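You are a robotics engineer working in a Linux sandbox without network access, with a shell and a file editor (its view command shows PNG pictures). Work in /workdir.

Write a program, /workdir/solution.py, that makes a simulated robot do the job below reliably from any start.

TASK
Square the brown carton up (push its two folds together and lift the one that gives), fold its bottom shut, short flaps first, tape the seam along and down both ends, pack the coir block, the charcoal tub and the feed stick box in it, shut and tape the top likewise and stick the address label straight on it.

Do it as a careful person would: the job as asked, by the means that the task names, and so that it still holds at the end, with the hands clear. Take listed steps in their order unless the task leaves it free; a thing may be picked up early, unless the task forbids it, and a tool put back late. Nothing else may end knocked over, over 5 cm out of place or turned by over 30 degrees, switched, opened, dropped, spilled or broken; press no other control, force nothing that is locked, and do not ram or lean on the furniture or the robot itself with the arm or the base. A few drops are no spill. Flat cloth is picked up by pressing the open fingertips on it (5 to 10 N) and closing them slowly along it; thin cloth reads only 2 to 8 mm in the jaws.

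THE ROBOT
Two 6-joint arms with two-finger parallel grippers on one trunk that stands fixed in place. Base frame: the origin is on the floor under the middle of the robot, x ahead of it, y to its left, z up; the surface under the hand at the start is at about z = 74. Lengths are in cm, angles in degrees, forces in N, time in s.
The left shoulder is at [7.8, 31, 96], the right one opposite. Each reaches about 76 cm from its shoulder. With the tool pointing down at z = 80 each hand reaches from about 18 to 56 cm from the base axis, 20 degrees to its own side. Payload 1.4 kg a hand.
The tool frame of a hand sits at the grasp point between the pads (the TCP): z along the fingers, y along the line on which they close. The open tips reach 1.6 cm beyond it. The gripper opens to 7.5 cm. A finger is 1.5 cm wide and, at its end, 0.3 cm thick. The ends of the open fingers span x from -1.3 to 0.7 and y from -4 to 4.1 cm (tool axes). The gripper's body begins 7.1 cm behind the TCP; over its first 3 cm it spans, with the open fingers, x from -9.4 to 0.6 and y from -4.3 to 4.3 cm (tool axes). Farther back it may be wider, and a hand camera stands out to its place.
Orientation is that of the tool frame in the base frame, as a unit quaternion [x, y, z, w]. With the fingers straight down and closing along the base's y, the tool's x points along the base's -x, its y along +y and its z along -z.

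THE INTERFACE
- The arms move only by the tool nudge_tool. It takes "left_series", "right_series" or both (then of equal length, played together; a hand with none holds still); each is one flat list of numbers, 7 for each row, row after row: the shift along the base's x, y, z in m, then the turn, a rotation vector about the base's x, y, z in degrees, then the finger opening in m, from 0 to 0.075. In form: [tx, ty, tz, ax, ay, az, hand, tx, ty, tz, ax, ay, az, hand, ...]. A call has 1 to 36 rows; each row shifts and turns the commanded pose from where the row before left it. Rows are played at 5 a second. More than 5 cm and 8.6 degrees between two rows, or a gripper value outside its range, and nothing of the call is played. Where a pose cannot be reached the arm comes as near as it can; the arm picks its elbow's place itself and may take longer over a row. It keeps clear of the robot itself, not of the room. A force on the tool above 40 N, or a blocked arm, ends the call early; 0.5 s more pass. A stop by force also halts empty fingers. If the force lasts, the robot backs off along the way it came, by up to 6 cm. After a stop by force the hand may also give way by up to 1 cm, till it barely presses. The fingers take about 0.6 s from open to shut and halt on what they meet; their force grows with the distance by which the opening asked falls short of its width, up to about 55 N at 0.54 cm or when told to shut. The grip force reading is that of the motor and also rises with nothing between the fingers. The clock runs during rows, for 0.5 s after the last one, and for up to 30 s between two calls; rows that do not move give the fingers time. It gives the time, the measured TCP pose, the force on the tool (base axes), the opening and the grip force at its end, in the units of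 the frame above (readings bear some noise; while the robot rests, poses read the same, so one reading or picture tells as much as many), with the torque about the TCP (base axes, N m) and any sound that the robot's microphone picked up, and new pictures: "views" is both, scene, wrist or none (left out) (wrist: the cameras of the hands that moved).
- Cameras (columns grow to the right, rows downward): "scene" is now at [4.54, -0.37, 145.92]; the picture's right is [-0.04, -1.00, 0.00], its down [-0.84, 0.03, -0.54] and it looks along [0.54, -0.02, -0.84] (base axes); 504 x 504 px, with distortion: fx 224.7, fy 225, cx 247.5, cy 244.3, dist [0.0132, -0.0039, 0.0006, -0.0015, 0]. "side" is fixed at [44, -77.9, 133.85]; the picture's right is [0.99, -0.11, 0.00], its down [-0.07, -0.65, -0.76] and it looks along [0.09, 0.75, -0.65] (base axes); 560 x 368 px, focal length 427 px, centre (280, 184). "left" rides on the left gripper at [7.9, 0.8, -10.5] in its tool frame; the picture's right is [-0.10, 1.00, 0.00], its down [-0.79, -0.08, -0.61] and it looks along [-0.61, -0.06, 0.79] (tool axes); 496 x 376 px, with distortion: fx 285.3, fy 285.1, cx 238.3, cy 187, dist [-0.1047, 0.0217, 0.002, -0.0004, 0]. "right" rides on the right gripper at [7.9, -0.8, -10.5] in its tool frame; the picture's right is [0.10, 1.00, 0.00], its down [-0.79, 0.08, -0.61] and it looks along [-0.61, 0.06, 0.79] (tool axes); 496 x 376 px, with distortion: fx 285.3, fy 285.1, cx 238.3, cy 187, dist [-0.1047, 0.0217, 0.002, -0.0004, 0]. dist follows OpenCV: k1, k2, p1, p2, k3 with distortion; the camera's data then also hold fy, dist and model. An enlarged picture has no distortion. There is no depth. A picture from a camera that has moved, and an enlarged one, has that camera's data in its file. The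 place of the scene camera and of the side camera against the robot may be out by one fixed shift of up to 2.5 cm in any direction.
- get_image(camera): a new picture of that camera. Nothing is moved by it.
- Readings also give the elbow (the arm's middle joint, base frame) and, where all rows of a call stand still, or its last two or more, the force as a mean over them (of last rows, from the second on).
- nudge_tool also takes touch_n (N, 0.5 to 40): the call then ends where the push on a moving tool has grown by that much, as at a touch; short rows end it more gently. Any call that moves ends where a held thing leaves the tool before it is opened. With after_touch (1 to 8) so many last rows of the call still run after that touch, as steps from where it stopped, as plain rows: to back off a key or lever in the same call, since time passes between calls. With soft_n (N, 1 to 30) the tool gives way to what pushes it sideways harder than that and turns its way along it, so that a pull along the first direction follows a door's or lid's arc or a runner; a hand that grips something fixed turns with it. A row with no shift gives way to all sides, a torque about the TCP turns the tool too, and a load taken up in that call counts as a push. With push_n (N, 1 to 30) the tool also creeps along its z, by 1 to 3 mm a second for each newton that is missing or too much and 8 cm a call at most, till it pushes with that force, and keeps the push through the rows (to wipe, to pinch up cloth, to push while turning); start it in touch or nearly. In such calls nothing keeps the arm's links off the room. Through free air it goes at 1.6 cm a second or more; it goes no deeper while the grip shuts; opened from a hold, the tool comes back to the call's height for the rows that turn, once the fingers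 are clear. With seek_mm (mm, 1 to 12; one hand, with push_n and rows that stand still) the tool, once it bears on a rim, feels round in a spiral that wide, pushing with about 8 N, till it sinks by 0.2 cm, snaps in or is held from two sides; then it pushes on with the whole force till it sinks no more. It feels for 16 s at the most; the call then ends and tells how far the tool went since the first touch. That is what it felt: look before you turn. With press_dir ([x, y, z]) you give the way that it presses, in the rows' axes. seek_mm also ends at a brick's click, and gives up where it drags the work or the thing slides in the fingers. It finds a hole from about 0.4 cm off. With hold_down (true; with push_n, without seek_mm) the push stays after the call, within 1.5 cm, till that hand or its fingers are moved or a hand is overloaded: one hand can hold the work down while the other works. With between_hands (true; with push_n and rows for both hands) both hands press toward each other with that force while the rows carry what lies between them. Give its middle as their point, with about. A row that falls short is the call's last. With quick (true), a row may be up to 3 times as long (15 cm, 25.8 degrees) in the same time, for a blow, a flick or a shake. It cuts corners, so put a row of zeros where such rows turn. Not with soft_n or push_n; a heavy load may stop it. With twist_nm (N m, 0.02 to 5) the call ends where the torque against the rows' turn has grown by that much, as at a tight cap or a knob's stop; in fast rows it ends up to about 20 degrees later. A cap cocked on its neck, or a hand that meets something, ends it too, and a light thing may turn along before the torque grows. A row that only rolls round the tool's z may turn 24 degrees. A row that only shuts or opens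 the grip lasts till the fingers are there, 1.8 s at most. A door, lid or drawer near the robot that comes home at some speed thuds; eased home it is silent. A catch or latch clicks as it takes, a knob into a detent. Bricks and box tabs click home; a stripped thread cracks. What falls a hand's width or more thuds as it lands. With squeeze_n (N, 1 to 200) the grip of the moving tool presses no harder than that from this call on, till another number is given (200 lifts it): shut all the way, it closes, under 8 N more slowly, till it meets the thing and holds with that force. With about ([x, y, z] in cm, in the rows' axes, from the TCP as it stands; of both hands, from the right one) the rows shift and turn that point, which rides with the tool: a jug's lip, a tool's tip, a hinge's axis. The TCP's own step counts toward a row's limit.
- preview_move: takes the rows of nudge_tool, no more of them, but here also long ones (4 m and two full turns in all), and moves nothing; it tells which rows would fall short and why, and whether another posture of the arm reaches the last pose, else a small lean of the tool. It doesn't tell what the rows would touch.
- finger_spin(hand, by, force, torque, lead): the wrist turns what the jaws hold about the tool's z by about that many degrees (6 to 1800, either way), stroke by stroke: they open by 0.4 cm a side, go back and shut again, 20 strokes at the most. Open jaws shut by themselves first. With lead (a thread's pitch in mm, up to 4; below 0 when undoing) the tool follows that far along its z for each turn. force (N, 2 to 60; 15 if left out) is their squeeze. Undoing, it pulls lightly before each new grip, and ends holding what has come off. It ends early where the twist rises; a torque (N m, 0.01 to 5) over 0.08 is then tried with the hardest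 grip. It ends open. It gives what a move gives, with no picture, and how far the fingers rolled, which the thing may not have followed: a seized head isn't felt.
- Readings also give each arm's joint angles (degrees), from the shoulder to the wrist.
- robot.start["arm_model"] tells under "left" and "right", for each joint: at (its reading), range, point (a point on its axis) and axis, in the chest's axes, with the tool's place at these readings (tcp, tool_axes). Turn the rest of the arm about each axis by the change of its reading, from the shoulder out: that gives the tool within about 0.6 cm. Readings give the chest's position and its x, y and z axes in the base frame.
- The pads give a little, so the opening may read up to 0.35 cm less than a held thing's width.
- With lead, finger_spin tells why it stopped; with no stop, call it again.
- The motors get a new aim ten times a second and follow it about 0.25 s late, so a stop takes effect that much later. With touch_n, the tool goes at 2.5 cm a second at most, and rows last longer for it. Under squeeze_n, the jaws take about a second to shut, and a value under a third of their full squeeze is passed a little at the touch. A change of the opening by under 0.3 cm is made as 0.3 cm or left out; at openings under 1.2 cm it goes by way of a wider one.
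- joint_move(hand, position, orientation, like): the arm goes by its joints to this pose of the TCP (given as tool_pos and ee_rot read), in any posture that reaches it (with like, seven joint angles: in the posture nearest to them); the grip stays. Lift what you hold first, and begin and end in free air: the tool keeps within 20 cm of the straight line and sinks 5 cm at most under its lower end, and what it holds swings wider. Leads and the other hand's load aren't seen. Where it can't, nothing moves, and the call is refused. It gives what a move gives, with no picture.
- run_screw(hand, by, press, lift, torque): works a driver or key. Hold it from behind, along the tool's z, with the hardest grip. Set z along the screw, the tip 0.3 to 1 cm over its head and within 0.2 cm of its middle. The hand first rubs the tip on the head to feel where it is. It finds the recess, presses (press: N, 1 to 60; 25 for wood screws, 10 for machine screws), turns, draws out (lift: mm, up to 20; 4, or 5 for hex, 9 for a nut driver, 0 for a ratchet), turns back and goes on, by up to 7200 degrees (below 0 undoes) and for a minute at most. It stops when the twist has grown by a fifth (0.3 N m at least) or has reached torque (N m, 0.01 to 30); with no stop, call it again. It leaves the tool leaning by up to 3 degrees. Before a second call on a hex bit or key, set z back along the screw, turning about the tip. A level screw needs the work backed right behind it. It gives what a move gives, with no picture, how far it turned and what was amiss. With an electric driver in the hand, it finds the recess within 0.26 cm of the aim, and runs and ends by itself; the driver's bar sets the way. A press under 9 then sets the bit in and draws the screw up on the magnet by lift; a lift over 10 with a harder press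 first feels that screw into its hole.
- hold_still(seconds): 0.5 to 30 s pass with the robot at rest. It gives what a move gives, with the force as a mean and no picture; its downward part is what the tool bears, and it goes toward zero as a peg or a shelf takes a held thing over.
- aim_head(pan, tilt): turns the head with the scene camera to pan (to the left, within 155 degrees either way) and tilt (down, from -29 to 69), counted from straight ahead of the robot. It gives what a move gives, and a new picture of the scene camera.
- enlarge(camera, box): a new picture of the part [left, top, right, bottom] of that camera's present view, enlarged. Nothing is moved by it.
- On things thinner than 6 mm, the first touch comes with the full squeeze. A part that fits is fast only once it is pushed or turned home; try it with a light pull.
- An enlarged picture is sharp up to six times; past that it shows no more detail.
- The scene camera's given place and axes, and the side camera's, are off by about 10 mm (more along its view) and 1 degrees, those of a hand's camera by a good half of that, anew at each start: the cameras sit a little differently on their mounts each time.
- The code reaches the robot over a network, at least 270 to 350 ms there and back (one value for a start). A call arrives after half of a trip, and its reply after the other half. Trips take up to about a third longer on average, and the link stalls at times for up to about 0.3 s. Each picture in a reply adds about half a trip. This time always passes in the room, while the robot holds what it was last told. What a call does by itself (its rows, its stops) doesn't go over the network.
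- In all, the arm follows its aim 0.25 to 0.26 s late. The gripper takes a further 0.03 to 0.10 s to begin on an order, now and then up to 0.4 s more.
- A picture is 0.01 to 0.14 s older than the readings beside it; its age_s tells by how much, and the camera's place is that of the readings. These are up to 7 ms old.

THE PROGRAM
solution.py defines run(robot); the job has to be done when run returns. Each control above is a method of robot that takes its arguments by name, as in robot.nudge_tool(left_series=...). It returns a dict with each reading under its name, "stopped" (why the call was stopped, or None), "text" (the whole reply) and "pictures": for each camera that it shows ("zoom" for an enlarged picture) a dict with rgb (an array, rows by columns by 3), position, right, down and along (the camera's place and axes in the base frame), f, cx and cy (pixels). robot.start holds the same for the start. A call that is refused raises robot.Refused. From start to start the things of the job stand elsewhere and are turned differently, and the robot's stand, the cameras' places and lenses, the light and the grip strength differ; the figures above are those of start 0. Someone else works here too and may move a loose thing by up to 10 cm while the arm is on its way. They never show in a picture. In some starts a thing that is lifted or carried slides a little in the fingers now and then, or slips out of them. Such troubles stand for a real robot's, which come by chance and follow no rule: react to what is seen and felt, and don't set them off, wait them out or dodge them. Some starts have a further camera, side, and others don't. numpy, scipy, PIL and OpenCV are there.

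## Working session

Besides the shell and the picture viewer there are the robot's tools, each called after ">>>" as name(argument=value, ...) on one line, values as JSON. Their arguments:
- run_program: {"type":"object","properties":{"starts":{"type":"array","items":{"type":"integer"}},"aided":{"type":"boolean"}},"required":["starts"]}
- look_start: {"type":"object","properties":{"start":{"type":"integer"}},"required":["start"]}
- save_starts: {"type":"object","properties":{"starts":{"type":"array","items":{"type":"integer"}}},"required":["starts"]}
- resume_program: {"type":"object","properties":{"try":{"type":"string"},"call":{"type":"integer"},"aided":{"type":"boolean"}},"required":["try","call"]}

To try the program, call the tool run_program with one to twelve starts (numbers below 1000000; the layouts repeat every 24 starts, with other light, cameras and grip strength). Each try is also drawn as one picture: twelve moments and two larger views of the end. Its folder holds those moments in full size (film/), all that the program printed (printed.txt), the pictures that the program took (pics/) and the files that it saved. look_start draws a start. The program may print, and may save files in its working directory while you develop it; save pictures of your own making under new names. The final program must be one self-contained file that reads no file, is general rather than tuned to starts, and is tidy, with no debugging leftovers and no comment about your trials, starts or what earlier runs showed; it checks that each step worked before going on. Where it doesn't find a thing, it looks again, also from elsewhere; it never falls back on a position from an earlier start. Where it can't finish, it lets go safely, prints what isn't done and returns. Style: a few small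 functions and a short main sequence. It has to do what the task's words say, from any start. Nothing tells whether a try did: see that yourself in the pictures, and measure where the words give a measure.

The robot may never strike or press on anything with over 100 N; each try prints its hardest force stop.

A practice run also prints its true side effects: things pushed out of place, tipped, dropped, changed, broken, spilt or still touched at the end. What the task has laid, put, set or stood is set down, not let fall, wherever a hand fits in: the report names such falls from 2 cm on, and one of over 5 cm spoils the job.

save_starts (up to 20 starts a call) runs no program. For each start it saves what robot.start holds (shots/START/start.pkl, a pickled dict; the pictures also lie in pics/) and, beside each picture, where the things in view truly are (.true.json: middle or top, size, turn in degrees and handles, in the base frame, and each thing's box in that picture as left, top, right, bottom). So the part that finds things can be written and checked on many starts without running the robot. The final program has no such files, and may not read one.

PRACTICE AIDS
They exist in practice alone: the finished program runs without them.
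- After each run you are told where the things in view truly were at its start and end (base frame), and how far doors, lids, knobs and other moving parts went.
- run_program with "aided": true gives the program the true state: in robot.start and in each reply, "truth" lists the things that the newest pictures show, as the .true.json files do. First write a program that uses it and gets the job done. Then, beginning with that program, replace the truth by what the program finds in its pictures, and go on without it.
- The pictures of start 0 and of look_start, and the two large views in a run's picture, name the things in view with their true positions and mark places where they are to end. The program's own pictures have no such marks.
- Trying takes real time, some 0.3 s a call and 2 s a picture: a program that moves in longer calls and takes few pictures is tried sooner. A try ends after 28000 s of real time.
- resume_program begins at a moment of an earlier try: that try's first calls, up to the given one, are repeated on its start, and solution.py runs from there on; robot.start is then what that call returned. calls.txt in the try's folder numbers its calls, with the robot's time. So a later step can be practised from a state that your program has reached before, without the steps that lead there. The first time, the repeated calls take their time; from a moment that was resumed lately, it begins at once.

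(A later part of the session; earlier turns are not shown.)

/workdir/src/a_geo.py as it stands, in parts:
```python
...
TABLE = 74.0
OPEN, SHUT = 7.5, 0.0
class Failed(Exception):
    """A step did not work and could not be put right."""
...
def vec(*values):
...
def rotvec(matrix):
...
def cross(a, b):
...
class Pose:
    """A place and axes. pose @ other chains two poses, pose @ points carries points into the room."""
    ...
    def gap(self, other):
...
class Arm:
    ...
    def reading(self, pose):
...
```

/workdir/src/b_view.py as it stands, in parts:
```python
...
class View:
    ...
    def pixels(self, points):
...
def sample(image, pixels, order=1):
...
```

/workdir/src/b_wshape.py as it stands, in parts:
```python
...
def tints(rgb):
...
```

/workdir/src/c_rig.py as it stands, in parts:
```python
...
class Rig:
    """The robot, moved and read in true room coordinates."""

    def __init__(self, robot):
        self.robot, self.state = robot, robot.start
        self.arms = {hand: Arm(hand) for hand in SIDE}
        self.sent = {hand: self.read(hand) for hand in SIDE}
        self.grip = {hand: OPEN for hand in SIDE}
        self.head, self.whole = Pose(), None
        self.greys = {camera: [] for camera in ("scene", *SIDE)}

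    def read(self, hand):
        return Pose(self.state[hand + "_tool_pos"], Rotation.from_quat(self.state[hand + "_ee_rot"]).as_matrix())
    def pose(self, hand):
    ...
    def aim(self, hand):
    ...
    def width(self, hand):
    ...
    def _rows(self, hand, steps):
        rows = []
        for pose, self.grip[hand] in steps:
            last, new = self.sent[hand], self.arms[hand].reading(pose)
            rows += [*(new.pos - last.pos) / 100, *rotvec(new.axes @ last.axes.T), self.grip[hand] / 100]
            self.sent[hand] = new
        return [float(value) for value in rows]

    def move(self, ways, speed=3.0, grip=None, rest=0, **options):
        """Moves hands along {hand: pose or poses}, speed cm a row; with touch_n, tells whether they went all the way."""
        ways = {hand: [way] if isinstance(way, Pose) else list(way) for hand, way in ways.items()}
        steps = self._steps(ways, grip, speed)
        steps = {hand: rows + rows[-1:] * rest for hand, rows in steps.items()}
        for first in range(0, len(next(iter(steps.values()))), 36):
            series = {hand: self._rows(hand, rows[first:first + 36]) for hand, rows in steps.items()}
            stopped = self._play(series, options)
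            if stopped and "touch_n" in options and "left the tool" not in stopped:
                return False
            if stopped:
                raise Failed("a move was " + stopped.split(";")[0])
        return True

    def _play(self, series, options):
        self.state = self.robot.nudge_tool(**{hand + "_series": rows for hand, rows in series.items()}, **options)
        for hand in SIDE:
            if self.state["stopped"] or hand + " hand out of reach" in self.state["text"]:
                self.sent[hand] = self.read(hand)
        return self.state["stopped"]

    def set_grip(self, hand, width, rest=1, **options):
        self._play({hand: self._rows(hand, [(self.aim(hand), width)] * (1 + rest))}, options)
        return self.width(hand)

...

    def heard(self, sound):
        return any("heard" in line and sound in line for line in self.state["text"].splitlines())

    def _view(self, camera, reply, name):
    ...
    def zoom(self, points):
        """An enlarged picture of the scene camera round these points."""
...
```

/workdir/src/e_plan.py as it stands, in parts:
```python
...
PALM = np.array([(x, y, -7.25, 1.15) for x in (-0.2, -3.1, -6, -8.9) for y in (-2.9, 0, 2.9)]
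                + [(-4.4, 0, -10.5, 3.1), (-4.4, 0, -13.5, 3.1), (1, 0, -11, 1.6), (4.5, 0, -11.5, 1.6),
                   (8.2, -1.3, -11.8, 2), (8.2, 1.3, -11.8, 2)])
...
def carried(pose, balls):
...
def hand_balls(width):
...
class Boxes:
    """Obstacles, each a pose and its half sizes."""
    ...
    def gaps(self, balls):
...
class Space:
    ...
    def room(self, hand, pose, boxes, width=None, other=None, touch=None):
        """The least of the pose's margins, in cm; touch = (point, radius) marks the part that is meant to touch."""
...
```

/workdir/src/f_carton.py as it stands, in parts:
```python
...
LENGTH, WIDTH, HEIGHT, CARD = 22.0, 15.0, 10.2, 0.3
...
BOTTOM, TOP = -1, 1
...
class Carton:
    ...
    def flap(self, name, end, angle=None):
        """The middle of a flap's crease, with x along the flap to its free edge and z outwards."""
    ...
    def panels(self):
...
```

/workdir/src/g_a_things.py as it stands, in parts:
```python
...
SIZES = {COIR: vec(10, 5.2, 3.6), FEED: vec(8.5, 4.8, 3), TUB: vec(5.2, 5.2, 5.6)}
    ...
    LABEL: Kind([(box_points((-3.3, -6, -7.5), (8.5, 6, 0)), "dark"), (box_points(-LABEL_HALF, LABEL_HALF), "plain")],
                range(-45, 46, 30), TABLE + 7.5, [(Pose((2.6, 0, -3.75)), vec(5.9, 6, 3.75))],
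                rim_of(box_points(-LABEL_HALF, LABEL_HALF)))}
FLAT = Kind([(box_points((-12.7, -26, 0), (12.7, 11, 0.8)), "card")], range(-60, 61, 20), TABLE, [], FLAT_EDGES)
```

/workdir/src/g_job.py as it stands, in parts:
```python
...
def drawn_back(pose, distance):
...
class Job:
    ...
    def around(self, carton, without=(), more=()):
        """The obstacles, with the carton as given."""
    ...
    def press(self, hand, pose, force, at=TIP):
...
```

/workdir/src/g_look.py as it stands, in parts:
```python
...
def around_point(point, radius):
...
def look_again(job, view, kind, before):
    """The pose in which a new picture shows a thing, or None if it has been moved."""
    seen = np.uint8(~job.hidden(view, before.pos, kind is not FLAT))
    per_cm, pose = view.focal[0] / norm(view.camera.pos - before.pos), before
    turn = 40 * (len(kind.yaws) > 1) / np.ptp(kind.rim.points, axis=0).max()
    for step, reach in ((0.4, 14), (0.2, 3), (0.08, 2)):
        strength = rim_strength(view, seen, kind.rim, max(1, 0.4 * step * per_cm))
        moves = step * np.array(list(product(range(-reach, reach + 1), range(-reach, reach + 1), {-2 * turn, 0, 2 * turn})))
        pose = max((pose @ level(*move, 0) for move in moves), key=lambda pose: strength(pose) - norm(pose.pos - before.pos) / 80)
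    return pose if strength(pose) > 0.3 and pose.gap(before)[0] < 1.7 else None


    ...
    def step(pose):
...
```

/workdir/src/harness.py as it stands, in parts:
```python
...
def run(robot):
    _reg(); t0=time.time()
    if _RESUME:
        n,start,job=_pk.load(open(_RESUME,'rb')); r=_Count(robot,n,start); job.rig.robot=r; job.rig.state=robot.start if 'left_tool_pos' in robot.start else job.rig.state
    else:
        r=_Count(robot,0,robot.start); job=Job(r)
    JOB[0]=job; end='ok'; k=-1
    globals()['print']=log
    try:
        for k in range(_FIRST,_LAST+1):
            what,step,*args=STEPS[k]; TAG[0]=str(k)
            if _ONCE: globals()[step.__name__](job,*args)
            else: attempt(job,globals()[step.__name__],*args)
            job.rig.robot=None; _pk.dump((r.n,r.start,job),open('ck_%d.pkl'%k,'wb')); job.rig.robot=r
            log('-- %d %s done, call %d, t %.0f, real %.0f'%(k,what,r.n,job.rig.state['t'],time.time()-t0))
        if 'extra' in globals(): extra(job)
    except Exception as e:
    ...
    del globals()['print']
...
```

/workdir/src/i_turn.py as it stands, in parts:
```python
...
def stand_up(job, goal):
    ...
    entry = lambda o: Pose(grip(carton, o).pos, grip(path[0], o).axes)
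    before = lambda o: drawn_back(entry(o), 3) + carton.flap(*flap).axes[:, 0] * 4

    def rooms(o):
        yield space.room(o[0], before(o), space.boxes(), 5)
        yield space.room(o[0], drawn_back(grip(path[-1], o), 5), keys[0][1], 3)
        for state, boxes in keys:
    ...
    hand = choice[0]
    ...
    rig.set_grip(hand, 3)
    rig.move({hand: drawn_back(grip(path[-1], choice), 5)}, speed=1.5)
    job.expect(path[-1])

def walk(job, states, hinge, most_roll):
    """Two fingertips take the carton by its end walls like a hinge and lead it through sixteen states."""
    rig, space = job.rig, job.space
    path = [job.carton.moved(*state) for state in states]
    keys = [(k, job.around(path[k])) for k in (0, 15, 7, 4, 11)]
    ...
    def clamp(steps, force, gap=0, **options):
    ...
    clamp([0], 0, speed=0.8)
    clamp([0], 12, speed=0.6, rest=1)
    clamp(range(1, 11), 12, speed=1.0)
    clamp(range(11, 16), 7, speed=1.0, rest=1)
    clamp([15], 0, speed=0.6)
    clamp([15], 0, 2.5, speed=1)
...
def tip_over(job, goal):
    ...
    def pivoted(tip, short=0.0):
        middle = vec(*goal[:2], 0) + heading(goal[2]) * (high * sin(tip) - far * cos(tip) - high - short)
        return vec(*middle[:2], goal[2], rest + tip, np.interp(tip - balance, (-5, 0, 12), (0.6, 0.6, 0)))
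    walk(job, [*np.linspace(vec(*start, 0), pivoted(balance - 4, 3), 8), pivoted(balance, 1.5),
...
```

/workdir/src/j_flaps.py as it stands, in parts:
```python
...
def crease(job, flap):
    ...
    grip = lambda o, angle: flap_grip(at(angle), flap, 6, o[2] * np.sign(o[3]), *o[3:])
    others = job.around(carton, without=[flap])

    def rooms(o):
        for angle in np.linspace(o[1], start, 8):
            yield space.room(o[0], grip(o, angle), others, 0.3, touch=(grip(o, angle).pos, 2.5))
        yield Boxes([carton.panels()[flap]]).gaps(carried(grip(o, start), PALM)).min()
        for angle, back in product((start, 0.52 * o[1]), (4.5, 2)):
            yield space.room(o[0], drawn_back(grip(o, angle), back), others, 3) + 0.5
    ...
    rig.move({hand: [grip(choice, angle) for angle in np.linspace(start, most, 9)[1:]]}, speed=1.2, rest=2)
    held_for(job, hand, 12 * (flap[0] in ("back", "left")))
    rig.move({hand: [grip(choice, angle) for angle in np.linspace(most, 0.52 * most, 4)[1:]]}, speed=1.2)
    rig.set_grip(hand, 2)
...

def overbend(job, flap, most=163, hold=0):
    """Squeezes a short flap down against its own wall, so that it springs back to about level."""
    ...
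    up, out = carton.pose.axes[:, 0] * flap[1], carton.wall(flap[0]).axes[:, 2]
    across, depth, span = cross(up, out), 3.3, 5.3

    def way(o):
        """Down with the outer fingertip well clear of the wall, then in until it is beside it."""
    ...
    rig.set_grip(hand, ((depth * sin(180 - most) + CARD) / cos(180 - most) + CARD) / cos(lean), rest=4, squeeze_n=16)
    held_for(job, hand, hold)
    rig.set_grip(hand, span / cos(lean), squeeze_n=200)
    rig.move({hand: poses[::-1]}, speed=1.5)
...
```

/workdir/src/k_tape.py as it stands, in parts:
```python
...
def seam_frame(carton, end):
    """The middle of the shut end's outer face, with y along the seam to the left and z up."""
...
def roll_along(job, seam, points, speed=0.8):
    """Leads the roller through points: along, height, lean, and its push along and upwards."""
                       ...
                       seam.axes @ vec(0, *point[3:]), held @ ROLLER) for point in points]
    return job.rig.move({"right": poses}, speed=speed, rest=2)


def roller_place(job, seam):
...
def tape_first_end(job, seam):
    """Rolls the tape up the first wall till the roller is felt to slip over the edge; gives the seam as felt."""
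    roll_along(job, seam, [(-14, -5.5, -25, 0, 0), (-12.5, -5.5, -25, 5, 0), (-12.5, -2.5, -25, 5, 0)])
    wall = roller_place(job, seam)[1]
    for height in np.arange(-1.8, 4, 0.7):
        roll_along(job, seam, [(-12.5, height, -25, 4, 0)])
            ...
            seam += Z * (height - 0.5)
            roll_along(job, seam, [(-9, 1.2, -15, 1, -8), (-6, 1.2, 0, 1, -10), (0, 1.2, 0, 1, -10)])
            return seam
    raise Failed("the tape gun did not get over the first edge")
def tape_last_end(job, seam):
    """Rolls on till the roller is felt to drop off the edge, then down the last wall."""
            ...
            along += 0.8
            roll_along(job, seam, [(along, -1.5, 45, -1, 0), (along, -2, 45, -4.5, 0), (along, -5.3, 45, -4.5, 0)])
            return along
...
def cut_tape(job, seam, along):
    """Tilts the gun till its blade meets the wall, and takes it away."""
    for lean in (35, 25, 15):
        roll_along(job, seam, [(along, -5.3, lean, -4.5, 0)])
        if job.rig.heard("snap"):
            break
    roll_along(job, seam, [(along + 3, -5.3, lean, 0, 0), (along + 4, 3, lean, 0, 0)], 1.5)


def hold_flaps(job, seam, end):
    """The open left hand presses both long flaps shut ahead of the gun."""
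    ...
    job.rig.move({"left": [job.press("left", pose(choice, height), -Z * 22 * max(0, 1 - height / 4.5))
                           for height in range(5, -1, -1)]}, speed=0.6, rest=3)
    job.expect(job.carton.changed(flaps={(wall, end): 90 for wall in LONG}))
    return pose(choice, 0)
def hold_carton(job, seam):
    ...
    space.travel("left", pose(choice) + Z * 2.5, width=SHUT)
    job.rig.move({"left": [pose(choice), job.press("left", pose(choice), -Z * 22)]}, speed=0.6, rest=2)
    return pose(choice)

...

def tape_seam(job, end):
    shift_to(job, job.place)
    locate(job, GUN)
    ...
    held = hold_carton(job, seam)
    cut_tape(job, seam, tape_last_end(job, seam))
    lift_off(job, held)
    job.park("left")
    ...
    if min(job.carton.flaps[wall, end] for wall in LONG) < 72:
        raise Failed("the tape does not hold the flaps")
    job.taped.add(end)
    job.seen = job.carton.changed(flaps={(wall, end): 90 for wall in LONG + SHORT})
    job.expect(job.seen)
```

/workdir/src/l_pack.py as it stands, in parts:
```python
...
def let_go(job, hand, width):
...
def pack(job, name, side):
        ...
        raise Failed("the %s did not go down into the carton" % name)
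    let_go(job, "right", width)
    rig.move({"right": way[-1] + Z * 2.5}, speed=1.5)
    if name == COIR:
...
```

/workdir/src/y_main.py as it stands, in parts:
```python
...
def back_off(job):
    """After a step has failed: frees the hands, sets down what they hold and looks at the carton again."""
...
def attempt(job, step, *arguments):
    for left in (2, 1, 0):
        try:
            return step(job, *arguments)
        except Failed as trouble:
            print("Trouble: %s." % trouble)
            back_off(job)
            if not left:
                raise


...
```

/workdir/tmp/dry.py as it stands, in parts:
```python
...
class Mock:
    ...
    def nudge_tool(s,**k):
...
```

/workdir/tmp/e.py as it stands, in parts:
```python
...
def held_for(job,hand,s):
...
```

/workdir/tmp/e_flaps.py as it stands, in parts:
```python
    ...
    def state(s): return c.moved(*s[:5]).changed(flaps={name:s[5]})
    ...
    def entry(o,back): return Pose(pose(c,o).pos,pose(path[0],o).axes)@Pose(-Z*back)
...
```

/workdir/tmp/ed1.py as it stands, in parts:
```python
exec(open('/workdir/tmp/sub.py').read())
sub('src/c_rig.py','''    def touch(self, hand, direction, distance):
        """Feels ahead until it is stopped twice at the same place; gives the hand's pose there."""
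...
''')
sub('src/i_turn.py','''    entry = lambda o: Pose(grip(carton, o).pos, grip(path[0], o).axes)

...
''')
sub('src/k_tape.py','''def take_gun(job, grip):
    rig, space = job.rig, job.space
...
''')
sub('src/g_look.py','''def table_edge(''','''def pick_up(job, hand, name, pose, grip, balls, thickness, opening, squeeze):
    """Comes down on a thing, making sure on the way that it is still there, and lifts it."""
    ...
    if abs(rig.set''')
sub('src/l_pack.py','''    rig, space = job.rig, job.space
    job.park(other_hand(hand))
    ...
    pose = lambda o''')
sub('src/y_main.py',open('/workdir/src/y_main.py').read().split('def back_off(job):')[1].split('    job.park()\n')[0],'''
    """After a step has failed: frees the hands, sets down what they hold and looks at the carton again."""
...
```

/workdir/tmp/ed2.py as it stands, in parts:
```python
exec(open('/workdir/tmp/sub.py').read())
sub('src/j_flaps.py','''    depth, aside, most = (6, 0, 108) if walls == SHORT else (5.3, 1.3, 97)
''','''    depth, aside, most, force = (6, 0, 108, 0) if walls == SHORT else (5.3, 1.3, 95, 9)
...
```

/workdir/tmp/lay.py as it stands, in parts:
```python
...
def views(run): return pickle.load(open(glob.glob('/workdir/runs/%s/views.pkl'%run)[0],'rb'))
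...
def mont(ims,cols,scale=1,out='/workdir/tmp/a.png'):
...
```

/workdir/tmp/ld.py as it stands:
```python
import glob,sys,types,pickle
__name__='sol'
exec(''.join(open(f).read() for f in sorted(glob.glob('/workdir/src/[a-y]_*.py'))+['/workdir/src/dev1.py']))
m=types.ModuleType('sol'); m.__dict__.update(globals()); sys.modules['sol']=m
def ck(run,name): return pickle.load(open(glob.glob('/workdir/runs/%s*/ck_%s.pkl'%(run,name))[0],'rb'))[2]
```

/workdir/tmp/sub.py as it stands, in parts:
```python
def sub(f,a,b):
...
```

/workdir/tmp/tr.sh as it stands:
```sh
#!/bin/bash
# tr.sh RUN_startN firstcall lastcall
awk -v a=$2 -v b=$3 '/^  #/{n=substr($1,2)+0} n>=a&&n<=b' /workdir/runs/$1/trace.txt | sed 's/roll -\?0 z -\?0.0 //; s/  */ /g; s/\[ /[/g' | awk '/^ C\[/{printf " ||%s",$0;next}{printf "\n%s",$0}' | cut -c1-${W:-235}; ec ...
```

View /workdir/tmp/a.png

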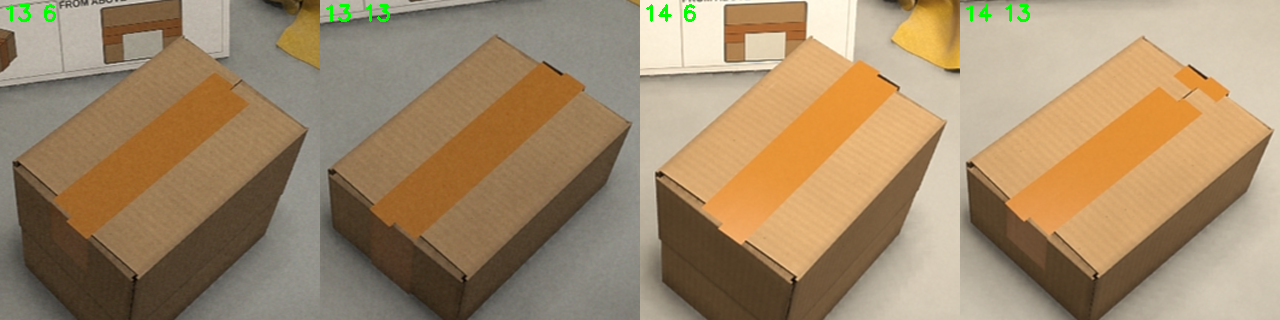

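```bash
cd /workdir; for r in 074_start14 074_start11 074_start9; do n=$(grep -m1 "tape_last_end" runs/$r/trace.txt | sed 's/ *#\([0-9]*\).*/\1/'); echo $r; W=200 tmp/tr.sh $r $((n-1)) $((n+8)) | sed 's/ roll -\?[0-9] z -\?0.[0-9] ang.*//; s/w2.1.//; s/ roll\.//; s/ ang 8.*//' | cut -c1-150; done
```

```text
074_start14

 #298 t939 hold_carton:1944 move. L tip[44.7 -11.9 92.3] lag[-0. -1.1 2.6] F[2. -1. 10.] w0.00 || C[42.8 -21.4 28.6 89.8]
 #299 t946 tape_last_end:1895 R tip[35.3 -3.4 108.7] lag[-0.1 -0.1 -0.3] F[0. -4. -2.]  [heard: rip, rip, rip, rip] || C[42.8 -21.4 28.5 89.9]
 #300 t948 tape_last_end:1898 R tip[35. -2.8 108.8] lag[-0.1 -0.1 -0.2] F[-0. -1. 2.]  || C[42.8 -21.4 28.5 89.9]
 #301 t949 tape_last_end:1898 R tip[34.6 -2.1 108.7] lag[-0.2 -0.1 -0.3] F[-0. -2. -1.]  [heard: rip] || C[42.8 -21.4 28.5 89.9]
 #302 t951 tape_last_end:1898 R tip[34.3 -1.5 108.8] lag[-0.1 -0.1 -0.3] F[0. -3. -2.]  || C[42.8 -21.4 28.5 89.9]
 #303 t952 tape_last_end:1898 R tip[33.9 -0.6 108.5] lag[-0.3 0.2 -0.6] F[-1. -0. -3.]  || C[42.8 -21.4 28.5 89.9]
 #304 t954 tape_last_end:1898 R tip[33.5 0.1 108. ] lag[-0.3 0.2 -1.1] F[0. -2. -5.]  || C[42.8 -21.4 28.5 89.9]
 #305 t956 tape_last_end:1901 R tip[33.8 -0.3 103.1] lag[-0.5 1.3 -0.5] F[-3. 3. -2.]  || C[43.4 -22.3 31.3 89.9]
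 #306 t959 cut_tape:1909 R tip[35.3 -2.8 104.8] lag[-0.5 1.4 -0.7] F[-2. 3. -5.]  [heard: snap] || C[44. -22.5 33.7 89.8]
 #307 t962 cut_tape:1912 R tip[33. 1.4 113.1] lag[-0.3 0.4 -1.1] F[0. 0. -6.]  || C[44. -22.5 33.7 89.8]

074_start11

 #248 t843 hold_carton:1944 move. L tip[44.9 -15.1 92.4] lag[-0.1 -0.2 1.2] F[1. 0. 5.] w0.00 || C[41.6 -24.1 21.2 89.9]
 #249 t850 tape_last_end:1895 R tip[36.3 -5.2 108.9] lag[-0. -0.4 -0.3] F[1. -1. 1.]  [heard: rip, rip, rip, rip] || C[41.6 -24.1 21. 89.9]
 #250 t852 tape_last_end:1898 R tip[36.1 -4.6 108.8] lag[0. -0.4 -0.4] F[-1. -2. -1.]  || C[41.6 -24.1 21. 89.9]
 #251 t853 tape_last_end:1898 R tip[35.9 -3.9 108.9] lag[0.1 -0.3 -0.3] F[1. -0. 2.]  [heard: rip] || C[41.6 -24.1 21. 89.9]
 #252 t854 tape_last_end:1898 R tip[35.7 -3.3 108.8] lag[0.2 -0.4 -0.4] F[-1. -3. -0.]  || C[41.6 -24.1 21. 89.9]
 #253 t856 tape_last_end:1898 R tip[35.3 -2.1 108.4] lag[-0. 0.1 -0.8] F[-0. -0. -5.]  || C[41.6 -24.1 21. 89.9]
 #254 t859 tape_last_end:1901 R tip[35.5 -3.1 102.7] lag[-0.1 0.9 -0.7] F[-2. 2. -2.]  || C[45. -25. 38.1 89.8]
 #255 t862 cut_tape:1909 R tip[36.5 -5.4 104.4] lag[-0.2 1.2 -0.7] F[-2. 5. -3.]  [heard: snap] || C[45.2 -25.1 39. 89.9]
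 #256 t865 cut_tape:1912 R tip[34.9 -1. 112.9] lag[-0. 0.2 -1. ] F[0. -0. -5.]  || C[45.2 -25.1 39. 89.9]
 #257 t868 lift_off:1949 move. L tip[44.4 -15.5 101.5] lag[0.2 0. -0.3] F[-2. 1. -3.] w0.00 || C[45.2 -25.1 39.2 89.9]

074_start9

 #249 t845 hold_carton:1944 move. L tip[42.1 -10.1 91.9] lag[-0.1 -2. 4. ] F[1. 2. 17.] w0.00 || C[41.4 -20. 28.9 90. ]
 #250 t852 tape_last_end:1895 R tip[33.2 -2.2 108.4] lag[-0.1 -0.5 -0. ] F[0. -0. 2.]  [heard: rip, rip, rip, rip] || C[41.4 -20.1 28.9 89.9]
 #251 t854 tape_last_end:1898 R tip[32.9 -1.6 108.4] lag[-0.1 -0.6 -0. ] F[0. -2. 0.]  || C[41.4 -20.1 28.9 89.9]
 #252 t855 tape_last_end:1898 R tip[32.6 -0.9 108.5] lag[-0.1 -0.5 0. ] F[-1. -2. 0.]  [heard: rip] || C[41.4 -20.1 28.9 89.9]
 #253 t857 tape_last_end:1898 R tip[32.3 -0.3 108.5] lag[-0.1 -0.5 -0. ] F[1. -3. -1.]  || C[41.4 -20.1 28.9 89.9]
 #254 t858 tape_last_end:1898 R tip[31.7 0.7 107.9] lag[-0.3 -0.2 -0.6] F[-1. -2. -5.]  || C[41.4 -20.1 28.9 89.9]
 #255 t862 tape_last_end:1901 R tip[31.8 1. 102.7] lag[-0.7 1.7 -0.1] F[-3. 4. -2.]  [heard: rip, rip] || C[41.4 -20.1 28.9 89.9]
 #256 t864 cut_tape:1909 R tip[33.2 -1.7 104.3] lag[-0.8 1.5 -0.3] F[-2. 4. -5.]  [heard: snap] || C[42.3 -20.3 33.5 89.9]
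 #257 t867 cut_tape:1912 R tip[31. 1.9 112.5] lag[-0.4 0. -0.8] F[0. 0. -6.]  || C[42.3 -20.3 33.5 89.9]
 #258 t870 lift_off:1949 move. L tip[42.7 -11.1 97.7] lag[0. -0.1 -0.1] F[5. -2. 0.] w0.00 || C[42.3 -20.2 33.5 89.8]
```

```bash
cd /workdir; ls -t tmp/*.png | head; ls runs/075_start14/pics | tail -5; ls runs/075_start14
```

```text
tmp/a.png
tmp/b.png
tmp/015_start15.png
tmp/015_start1.png
062_zoom.png
063_zoom.json
063_zoom.png
064_zoom.json
064_zoom.png
calls.txt
film
film.png
log.txt
pics
printed.txt
solution.py
trace.txt
views.pkl
```

```bash
cd /workdir; python - <<'E'
import cv2,glob,numpy as np
F=sorted(glob.glob('runs/075_start14/pics/*zoom.png'))[-6:]
print(F)
ims=[cv2.imread(f) for f in F]; print([i.shape for i in ims])
ims=[cv2.resize(i,(420,420),interpolation=cv2.INTER_AREA) for i in ims]
cv2.imwrite('tmp/a.png',np.vstack([np.hstack(ims[:3]),np.hstack(ims[3:6])]))
E
```

```text
['runs/075_start14/pics/059_zoom.png', 'runs/075_start14/pics/060_zoom.png', 'runs/075_start14/pics/061_zoom.png', 'runs/075_start14/pics/062_zoom.png', 'runs/075_start14/pics/063_zoom.png', 'runs/075_start14/pics/064_zoom.png']
[(504, 504, 3), (504, 504, 3), (504, 504, 3), (504, 504, 3), (504, 504, 3), (504, 504, 3)]
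```

View /workdir/tmp/a.png

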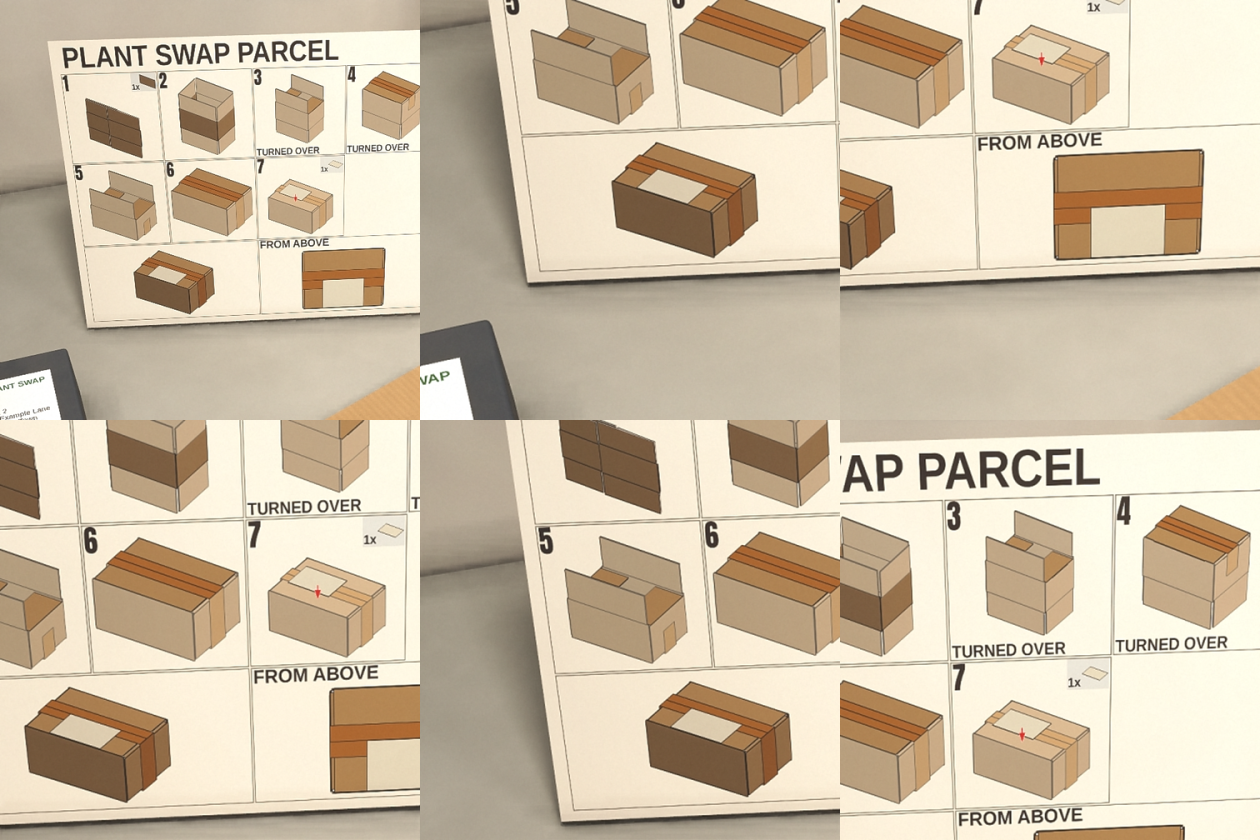

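```bash
cd /workdir; ls runs/074_start12/film; python - <<'E'
exec(open('tmp/lay.py').read())
import os
ims=[]
for r in ('074_start12','074_start15','074_start9','074_start14'):
    F=sorted(glob.glob('/workdir/runs/%s/pics/*zoom.json'%r))
    S=[f for f in F if abs(json.load(open(f)).get('position',[0,0,0])[1]+78)<15]
    print(r,len(F),len(S),S[-1:] )
    if S: ims.append(cv2.imread(S[-1][:-4]+'png')[...,::-1])
if ims: mont(ims,2,1)
E
```

```text
00_0s.png
01_41s.png
02_106s.png
03_171s.png
04_278s.png
05_394s.png
06_614s.png
07_856s.png
08_1059s.png
09_1239s.png
10_1551s.png
11_1793s.png
074_start12 129 0 []
074_start15 168 0 []
074_start9 136 16 ['/workdir/runs/074_start9/pics/558_zoom.json']
074_start14 169 0 []
```

```bash
cd /workdir; cat tmp/sub.py; cat tmp/dry.py | head -80; cat tmp/all.sh
```

```text
def sub(f,a,b):
    f='/workdir/src/'+f if '/' not in f else f
    s=open(f).read(); assert s.count(a)==1,(f,a,s.count(a)); open(f,'w').write(s.replace(a,b))
"""dry.py START [+v]: dry run of solution.py on a kinematic mock (no contacts; perception = expectation)"""
import sys,os,pickle,copy,glob,json,numpy as np
S=int(sys.argv[1]); os.makedirs('/tmp/dry/%d'%S,exist_ok=True); os.chdir('/tmp/dry/%d'%S)
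g={'__name__':'sol'}; exec(compile(open('/workdir/solution.py').read(),'solution.py','exec'),g); globals().update({k:v for k,v in g.items() if k[0]!='_'})
g['DRY']=True; g['_ONCE']=True
for x in sys.argv[2:]:
    if x[0]!='+':
        a,b=map(int,x.split('-')); g['_FIRST'],g['_LAST']=a,b
        if a: g['_RESUME']='ck_%d.pkl'%(a-1)
def _rp(job,seam):
    L=sys._getframe(1).f_locals
    return vec(0,3*(L.get('height',-9)>0),-3*(L.get('along',0)>11.5))
g['roller_place']=_rp
LAY=pickle.load(open('/workdir/tmp/layouts.pkl','rb'))[S]
def get_to_know(job):
    job.rig.move(PARK,speed=4); job.edge=LAY['edge']; job.expect(Carton(level(*LAY['flat'])))
    job.space.things['poster']=[(level(*LAY['poster'])@Pose(axes=rot(Y,15))@Pose((10,0,12)),vec(10,30,18))]
    for n in KINDS: job.put(n,level(*LAY[n],KINDS[n].z))
    if '+cal' in sys.argv:
      for h in SIDE:
        P=looking_poses(job.space,h,job.carton.pose@FLAT_MIDDLE,7); log('poses',len(P))
        for p in P: job.space.travel(h,p)
        job.park(h)
    job.homes=dict(job.places)
def see_carton(job,shut=None):
    if shut is None: job.park()
def touch(rig,hand,d,dist): rig.move({hand:rig.aim(hand)+d*(dist-1.5)}); return rig.pose(hand)
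_sg=Rig.set_grip
def set_grip(rig,hand,w,**k):
    f=sys._getframe(1); r=_sg(rig,hand,w,**k)
    if w==0 and f.f_code.co_name=='pick_up': r=rig.robot.fix[hand]=rig.state[hand+'_gripper_width']=f.f_locals['thickness']
    elif w==0 and f.f_code.co_name=='pinch': r=.26
    elif w>0: rig.robot.fix[hand]=0
    return r
Rig.touch=touch; Rig.set_grip=set_grip
g.update(get_to_know=get_to_know,see_carton=see_carton,confirm_carton=lambda job:0,see_flat=lambda job:0,confirm_flat=lambda job:0,
  locate=lambda *a,**k:0,confirm=lambda *a:Pose())
if 'dry_hooks' in g: g['dry_hooks'](g)
class Refused(Exception): pass
class Mock:
    Refused=Refused
    def __init__(s):
        g['_reg']()
        if g['_RESUME']: n,s.s0,job=pickle.load(open(g['_RESUME'],'rb')); st=job.rig.state
        else: st=s.s0=pickle.load(open('/workdir/shots/%s/start.pkl'%S,'rb'))
        st=dict(st,truth=[]); s.start=dict(st); s.st=dict(st); s.fix={h:0 for h in SIDE}
        s.p={h:(job.rig.sent[h] if g['_RESUME'] else Pose(st[h+'_tool_pos'],Rotation.from_quat(st[h+'_ee_rot']).as_matrix())) for h in SIDE}
    def out(s,**k):
        for h,p in s.p.items(): s.st[h+'_tool_pos']=list(p.pos); s.st[h+'_ee_rot']=list(Rotation.from_matrix(p.axes).as_quat())
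        s.st.update(stopped=None,text=''); return dict(s.st,**k)
    def nudge_tool(s,**k):
        text=''
        for h in SIDE:
            if h+'_series' in k:
                R=np.reshape(k[h+'_series'],(-1,7)); assert 1<=len(R)<=36
                for r in R:
                    assert norm(r[:3])<=.05 and norm(r[3:6])<=8.6,('row too long',r)
                    s.p[h]=Pose(s.p[h].pos+r[:3]*100,from_rotvec(r[3:6])@s.p[h].axes); q,m=joints_for(h,s.p[h])
                    if m<-2.5 and not text: text='!'; log('   DRY: limit',caller(('move','_play','feel','_dbg','call','travel','nudge_tool','clamp','roll_along')),h,q.round(0),round(m))
                s.st[h+'_gripper_width']=R[-1,6]*100 or s.fix[h]; s.st['t']+=len(R)*.2/(1+('left_series' in k and 'right_series' in k))
        return s.out()
    def __getattr__(s,n): return lambda **k: s.out()
mock=Mock(); g['_Count'].fix=mock.fix
print('%2d'%S,end=' '); g['run'](mock)
print('\n'.join(l for l in LOG if '+v' in sys.argv or 'DRY' in l or l.startswith(('   no','Trace'))))
#!/bin/bash
# dry run on all layouts
cd /workdir; seq 0 23 | xargs -P2 -I{} sh -c "OMP_NUM_THREADS=1 OPENBLAS_NUM_THREADS=1 python tmp/dry.py {} $* > /tmp/dry/o_{}.txt 2>&1"
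for s in $(seq 0 23); do grep -v '^$' /tmp/dry/o_$s.txt | grep -v 'no take the \(coir\|feed\|char\)' | grep -v '^ *\(File\|\^\|~\|Trace\)' | cut -c1-200 | head -${N:-5}; done
```

```bash
cd /workdir; cat > tmp/tc.py <<'E'
exec(open('/workdir/tmp/lay.py').read())
for r in sys.argv[1:]:
    V=views(r)
    for st,end in(('6',BOTTOM),('13',TOP)):
        W=[v for v in V if v.tag.startswith(st+' carton_lik') and hasattr(v,'fit')]
        if len(W)<2: continue
        v=W[-1]; seam=seam_frame(v.fit,end); T=tints(cv2.GaussianBlur(v.rgb,(0,0),1)); red=T[...,0]-T[...,1]*0; rb=T[...,0]+T[...,1]
        line=[(0,a,0) for a in np.arange(-10.5,10.6,1.5)]+[(0,11.3,-h) for h in (1.5,2.5,3.5,4.5,5.5)]
        at=lambda im,x: sample(im,v.pixels(seam@(np.array(line)+X*x)))
        f=lambda im:(np.minimum(at(im,-1),at(im,1))-(at(im,-4.5)+at(im,4.5))/2)
        print(r[4:],st,'rb',' '.join('%3.0f'%(100*x) for x in f(rb)),'| rg',' '.join('%3.0f'%(100*x) for x in f(red)[-6:]))
E
python tmp/tc.py 074_start9 074_start1{1,2,3,4,5} 073_start{0,3,5}
```

```text
start9 6 rb  87  79  80  76  77  78  77  76  78  74  75  74  76  71  76   6  -1   2  -1  -0 | rg  22   7   5   6   6   5
start9 13 rb  82  81  78  78  77  76  74  74  74  75  72  72  72  70  69   0  -2  -1   1   2 | rg  20   6   4   5   6   6
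start11 6 rb  85  77  78  77  77  77  77  76  76  75  75  75  75  75  74   0  -0  -1   0   1 | rg  21  -0  -0   0  -1  -0
start12 6 rb  86  81  81  79  78  75  75  75  77  74  73  72  69  71  69   5   2   1   3  -2 | rg  21   7   6   4   5   4
start12 13 rb  81  80  79  80  79  75  73  75  75  72  70  69  67  66  64   3   3  -0  -0   5 | rg  20   4   6   6   6   6
start13 6 rb  -1  13  73  73  76  76  76  75  74  75  76  71  71  72  69   6   8   9  10  11 | rg  20   6   8  10   7   8
start13 13 rb  85  76  77  80  77  73  75  74  71  71  73  70  67  70  65   6   7   5   6  11 | rg  21   6   5   7   6   7
start14 6 rb  87  77  75  76  76  77  77  75  73  71  66  59  48  37  24  -0   3   2   1  -1 | rg  10  -0   1   2   0  -0
start14 13 rb  85  -0  -0  77  77  76  74  72  71  69  65  56  50  42  32  -1  -0  -1   0  -1 | rg  12   4   4   4   5   4
start15 6 rb  84  77  76  77  77  77  75  76  75  73  74  74  73  71  66   5   1   3  -0  -0 | rg  18   7   5   6   6   5
start15 13 rb  85  76  76  76  78  77  76  74  76  73  72  71  69  66  64   1  -3  -3  -1  -1 | rg  18   6   4   4   6   5
start0 6 rb  93   1  -1  -1  -1  -1  -1  -0  77  74  74   0  -1  -0  59   9   3   3   1   2 | rg  19   9   8   7   8   7
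start3 6 rb  92  78  78  79  79  78  77  78  78  75  74  72  71  67  60  -1  -0   1  -0  -1 | rg  18  -0  -0  -1  -2  -1
start5 6 rb  88  78  79  79  78  78  78  79  77  78  76  76  76  72  71   0  -0   0  -0  -0 | rg  20   1  -0  -0   0  -0
```

```bash
cd /workdir; cat > tmp/p1.py <<'E'
exec(open('/workdir/tmp/sub.py').read())
# ---- rig
sub('c_rig.py','''    """The robot, moved and read in true room coordinates."""

''','''    """The robot, moved and read in true room coordinates."""
    sounds = ""

''')
sub('c_rig.py','''        rows = []
        for pose, self.grip[hand] in steps:
            last, new = self.sent[hand], self.arms[hand].reading(pose)
            rows += [*(new.pos - last.pos) / 100, *rotvec(new.axes @ last.axes.T), self.grip[hand] / 100]
            self.sent[hand] = new
        return [float(value) for value in rows]
''','''        poses = [self.sent[hand]] + [self.arms[hand].reading(pose) for pose, _ in steps]
        return np.ravel([(*(new.pos - last.pos) / 100, *rotvec(new.axes @ last.axes.T), opening / 100)
                         for last, new, (_, opening) in zip(poses, poses[1:], steps)]).tolist()
''')
sub('c_rig.py','''            series = {hand: self._rows(hand, rows[first:first + 36]) for hand, rows in steps.items()}
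            stopped = self._play(series, options)
''','''            stopped = self._play({hand: rows[first:first + 36] for hand, rows in steps.items()}, options)
''')
sub('c_rig.py','''    def _play(self, series, options):
        self.state = self.robot.nudge_tool(**{hand + "_series": rows for hand, rows in series.items()}, **options)
''','''    def _play(self, steps, options):
        self.state = self.robot.nudge_tool(**{hand + "_series": self._rows(hand, steps[hand]) for hand in steps}, **options)
        self.sounds += "".join(line for line in self.state["text"].splitlines() if "heard" in line)
        for hand, rows in steps.items():
            self.sent[hand], self.grip[hand] = self.arms[hand].reading(rows[-1][0]), rows[-1][1]
''')
sub('c_rig.py','''        self._play({hand: self._rows(hand, [(self.aim(hand), width)] * (1 + rest))}, options)
''','''        self._play({hand: [(self.aim(hand), width)] * (1 + rest)}, options)
''')
sub('c_rig.py','''    def heard(self, sound):
        return any("heard" in line and sound in line for line in self.state["text"].splitlines())
''','''    def wait(self, seconds):
        self.state = self.robot.hold_still(seconds=seconds)

    def heard(self):
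        """What the microphone has picked up since it was last asked."""
        sounds, self.sounds = self.sounds, ""
        return sounds
''')
# ---- label feeder box, confirm limit
sub('g_a_things.py','''range(-45, 46, 30), TABLE + 7.5, [(Pose((2.6, 0, -3.75)), vec(5.9, 6, 3.75))],
''','''range(-45, 46, 30), TABLE + 7.5,
                [(Pose((2.6, 0, -3.75)), vec(5.9, 6, 3.75)), (Pose((-4.5, 0, -0.15)), vec(1.2, 3.8, 0.25))],
''')
sub('g_look.py','pose.gap(before)[0] < 1.7','pose.gap(before)[0] < 2.3')
# ---- turning
sub('i_turn.py','''    before = lambda o: drawn_back(entry(o), 3) + carton.flap(*flap).axes[:, 0] * 4
''','''    before = lambda o: drawn_back(entry(o), 3) + carton.flap(*flap).axes[:, 0] * 4
    after = lambda o: drawn_back(grip(path[-1], o), 3) + Z * 4
''')
sub('i_turn.py','space.room(o[0], drawn_back(grip(path[-1], o), 5), keys[0][1], 3)','space.room(o[0], after(o), keys[0][1], 3)')
sub('i_turn.py','rig.move({hand: drawn_back(grip(path[-1], choice), 5)}, speed=1.5)','rig.move({hand: after(choice)}, speed=1.5)')
sub('i_turn.py','''def walk(job, states, hinge, most_roll):
    """Two fingertips take the carton by its end walls like a hinge and lead it through sixteen states."""
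    rig, space = job.rig, job.space
''','''def walk(job, states, hinge, most_roll):
    """Two fingertips take the carton by its end walls like a hinge and lead it through sixteen states."""
    rig, space, force = job.rig, job.space, 12 if job.taped else 5
''')
sub('i_turn.py','''    clamp([0], 12, speed=0.6, rest=1)
    clamp(range(1, 11), 12, speed=1.0)
    clamp(range(11, 16), 7, speed=1.0, rest=1)
''','''    clamp([0], force, speed=0.6, rest=1)
    clamp(range(1, 11), force, speed=2.5)
    clamp(range(11, 16), min(force, 8), speed=1.2, rest=1)
''')
sub('i_turn.py','(0.6, 0.6, 0)))','(1.2, 1.2, 0)))')
# ---- flaps
sub('j_flaps.py','''    held_for(job, hand, 12 * (flap[0] in ("back", "left")))
''','')
sub('j_flaps.py','''        yield Boxes([carton.panels()[flap]]).gaps(carried(grip(o, start), PALM)).min()
''','''        yield itself.gaps(carried(grip(o, start), PALM)).min()
        yield itself.gaps(carried(drawn_back(grip(o, start), 4.5), hand_balls(SHUT))).min() + 1
''')
sub('j_flaps.py','''    others = job.around(carton, without=[flap])

    def rooms(o):''','''    itself, others = Boxes([carton.panels()[flap]]), job.around(carton, without=[flap])

    def rooms(o):''')
sub('j_flaps.py','def overbend(job, flap, most=163, hold=0):','def overbend(job, flap):')
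sub('j_flaps.py','across, depth, span = cross(up, out), 3.3, 5.3','across, depth, span, most = cross(up, out), 3.3, 5.3, 146')
sub('j_flaps.py','    held_for(job, hand, hold)\n','    rig.wait(15)\n')
# ---- tape
sub('k_tape.py','''    return job.rig.move({"right": poses}, speed=speed, rest=2)
''','''    job.rig.move({"right": poses}, speed=speed, rest=2)
''')
sub('k_tape.py','''    roll_along(job, seam, [(-14, -5.5, -25, 0, 0), (-12.5, -5.5, -25, 5, 0), (-12.5, -2.5, -25, 5, 0)])
    wall = roller_place(job, seam)[1]
''','''    roll_along(job, seam, [(-14, -5.5, -25, 0, 0), (-12.5, -5.5, -25, 5, 0)], 0.5)
    job.rig.heard()
    roll_along(job, seam, [(-12.5, -2.5, -25, 5, 0)])
    wall = roller_place(job, seam)[1]
''')
sub('k_tape.py','''            roll_along(job, seam, [(-9, 1.2, -15, 1, -8), (-6, 1.2, 0, 1, -10), (0, 1.2, 0, 1, -10)])
''','''            roll_along(job, seam, [(wall + 1, 1.2, -25, 1, -7)])
            roll_along(job, seam, [(wall + 3, 1.2, -15, 1, -10), (-5, 1.2, 0, 1, -10), (0, 1.2, 0, 1, -10)])
''')
sub('k_tape.py','(along, -5.3, 45, -4.5, 0)])','(along, -6, 45, -4.5, 0)])')
sub('k_tape.py','''        roll_along(job, seam, [(along, -5.3, lean, -4.5, 0)])
        if job.rig.heard("snap"):
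            break
    roll_along(job, seam, [(along + 3, -5.3, lean, 0, 0),''','''        roll_along(job, seam, [(along, -6, lean, -4.5, 0)])
        if "snap" in job.rig.heard():
            break
    roll_along(job, seam, [(along + 3, -6, lean, 0, 0),''')
sub('k_tape.py','''def hold_flaps(job, seam, end):''','''def bear_down(job, pose, asked, force):
    """The left fingertips press down at about this pose, and harder until they feel the force."""
    for attempt in range(6):
        job.rig.move({"left": job.press("left", pose, -Z * asked)}, speed=0.6, rest=3)
        missing = force - job.rig.force("left")[2]
        if missing < 3:
            return
        asked += min(0.9 * missing, 12)
    raise Failed("the left hand found no hold on the carton")


def hold_flaps(job, seam, end):''')
sub('k_tape.py','''                           for height in range(5, -1, -1)]}, speed=0.6, rest=3)
''','''                           for height in range(5, 0, -1)]}, speed=0.6)
    bear_down(job, pose(choice, 0), 22, 20)
''')
sub('k_tape.py','''    job.rig.move({"left": [pose(choice), job.press("left", pose(choice), -Z * 22)]}, speed=0.6, rest=2)
''','''    bear_down(job, pose(choice), 16, 23)
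''')
sub('k_tape.py','''def tape_seam(job, end):
''','''def tape_is_seen(job, seam):
    """Whether the tape's red shows all along the seam and down the left wall, which the head can see."""
    top = np.array([(0, along, 0) for along in np.arange(-10, 10.1, 1.25)])
    tail = np.array([(0, LENGTH / 2 + CARD, -depth) for depth in np.arange(1.5, 4.1, 0.5)])
    view = job.rig.zoom(around_point(seam.pos, 15))
    red = lambda points: sample(tints(cv2.GaussianBlur(view.rgb, (0, 0), 1.5))[..., 0], view.pixels(seam @ points))
    redder = lambda line: np.minimum(red(line - X), red(line + X)) - (red(line - 5 * X) + red(line + 5 * X)) / 2
    return redder(top).min() > 0.04 and redder(tail).mean() > 0.022


def tape_seam(job, end):
''')
sub('k_tape.py','''    cut_tape(job, seam, tape_last_end(job, seam))
''','''    along = tape_last_end(job, seam)
    torn = "snap" in job.rig.heard()
    cut_tape(job, seam, along)
''')
sub('k_tape.py','''        raise Failed("the tape does not hold the flaps")
''','''        raise Failed("the tape does not hold the flaps")
    if torn or not tape_is_seen(job, seam_frame(job.carton, end)):
        raise Failed("the tape has a gap")
''')
# ---- pack
sub('l_pack.py','''    let_go(job, "right", width)
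    rig.move({"right": way[-1] + Z * 2.5}''','''    if abs(rig.width("right") - SIZES[name][1]) > 0.6:
        raise Failed("the %s slipped" % name)
    let_go(job, "right", width)
    rig.move({"right": way[-1] + Z * 2.5}''')
# ---- main
sub('y_main.py','''    for left in (2, 1, 0):
        try:
            return step(job, *arguments)
        except Failed as trouble:
            print("Trouble: %s." % trouble)
            back_off(job)
            if not left:
                raise
''','''    """Does a step, and after each trouble backs off and tries it anew; tells whether it got done."""
    for number in range(6):
        try:
            if number:
                back_off(job)
            step(job, *arguments)
            return True
        except (Failed, job.rig.robot.Refused) as trouble:
            print("Trouble: %s." % trouble)
    return False
''')
sub('harness.py','''            else: attempt(job,globals()[step.__name__],*args)
''','''            elif not attempt(job,globals()[step.__name__],*args): raise Failed('gave up')
''')
E
python tmp/p1.py; python - <<'E'
exec(open('/workdir/tmp/lay.py').read())
V=views('074_start9'); print([(v.call,v.tag) for v in V if v.tag.startswith('15')])
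E
ls runs/074_start9/pics | tail -6
```

```text
[(524, '15 views_of:1056 zoom.'), (526, '15 confirm:1116 look.')]
582_zoom.json
582_zoom.png
583_zoom.json
583_zoom.png
585_left.json
585_left.png
```

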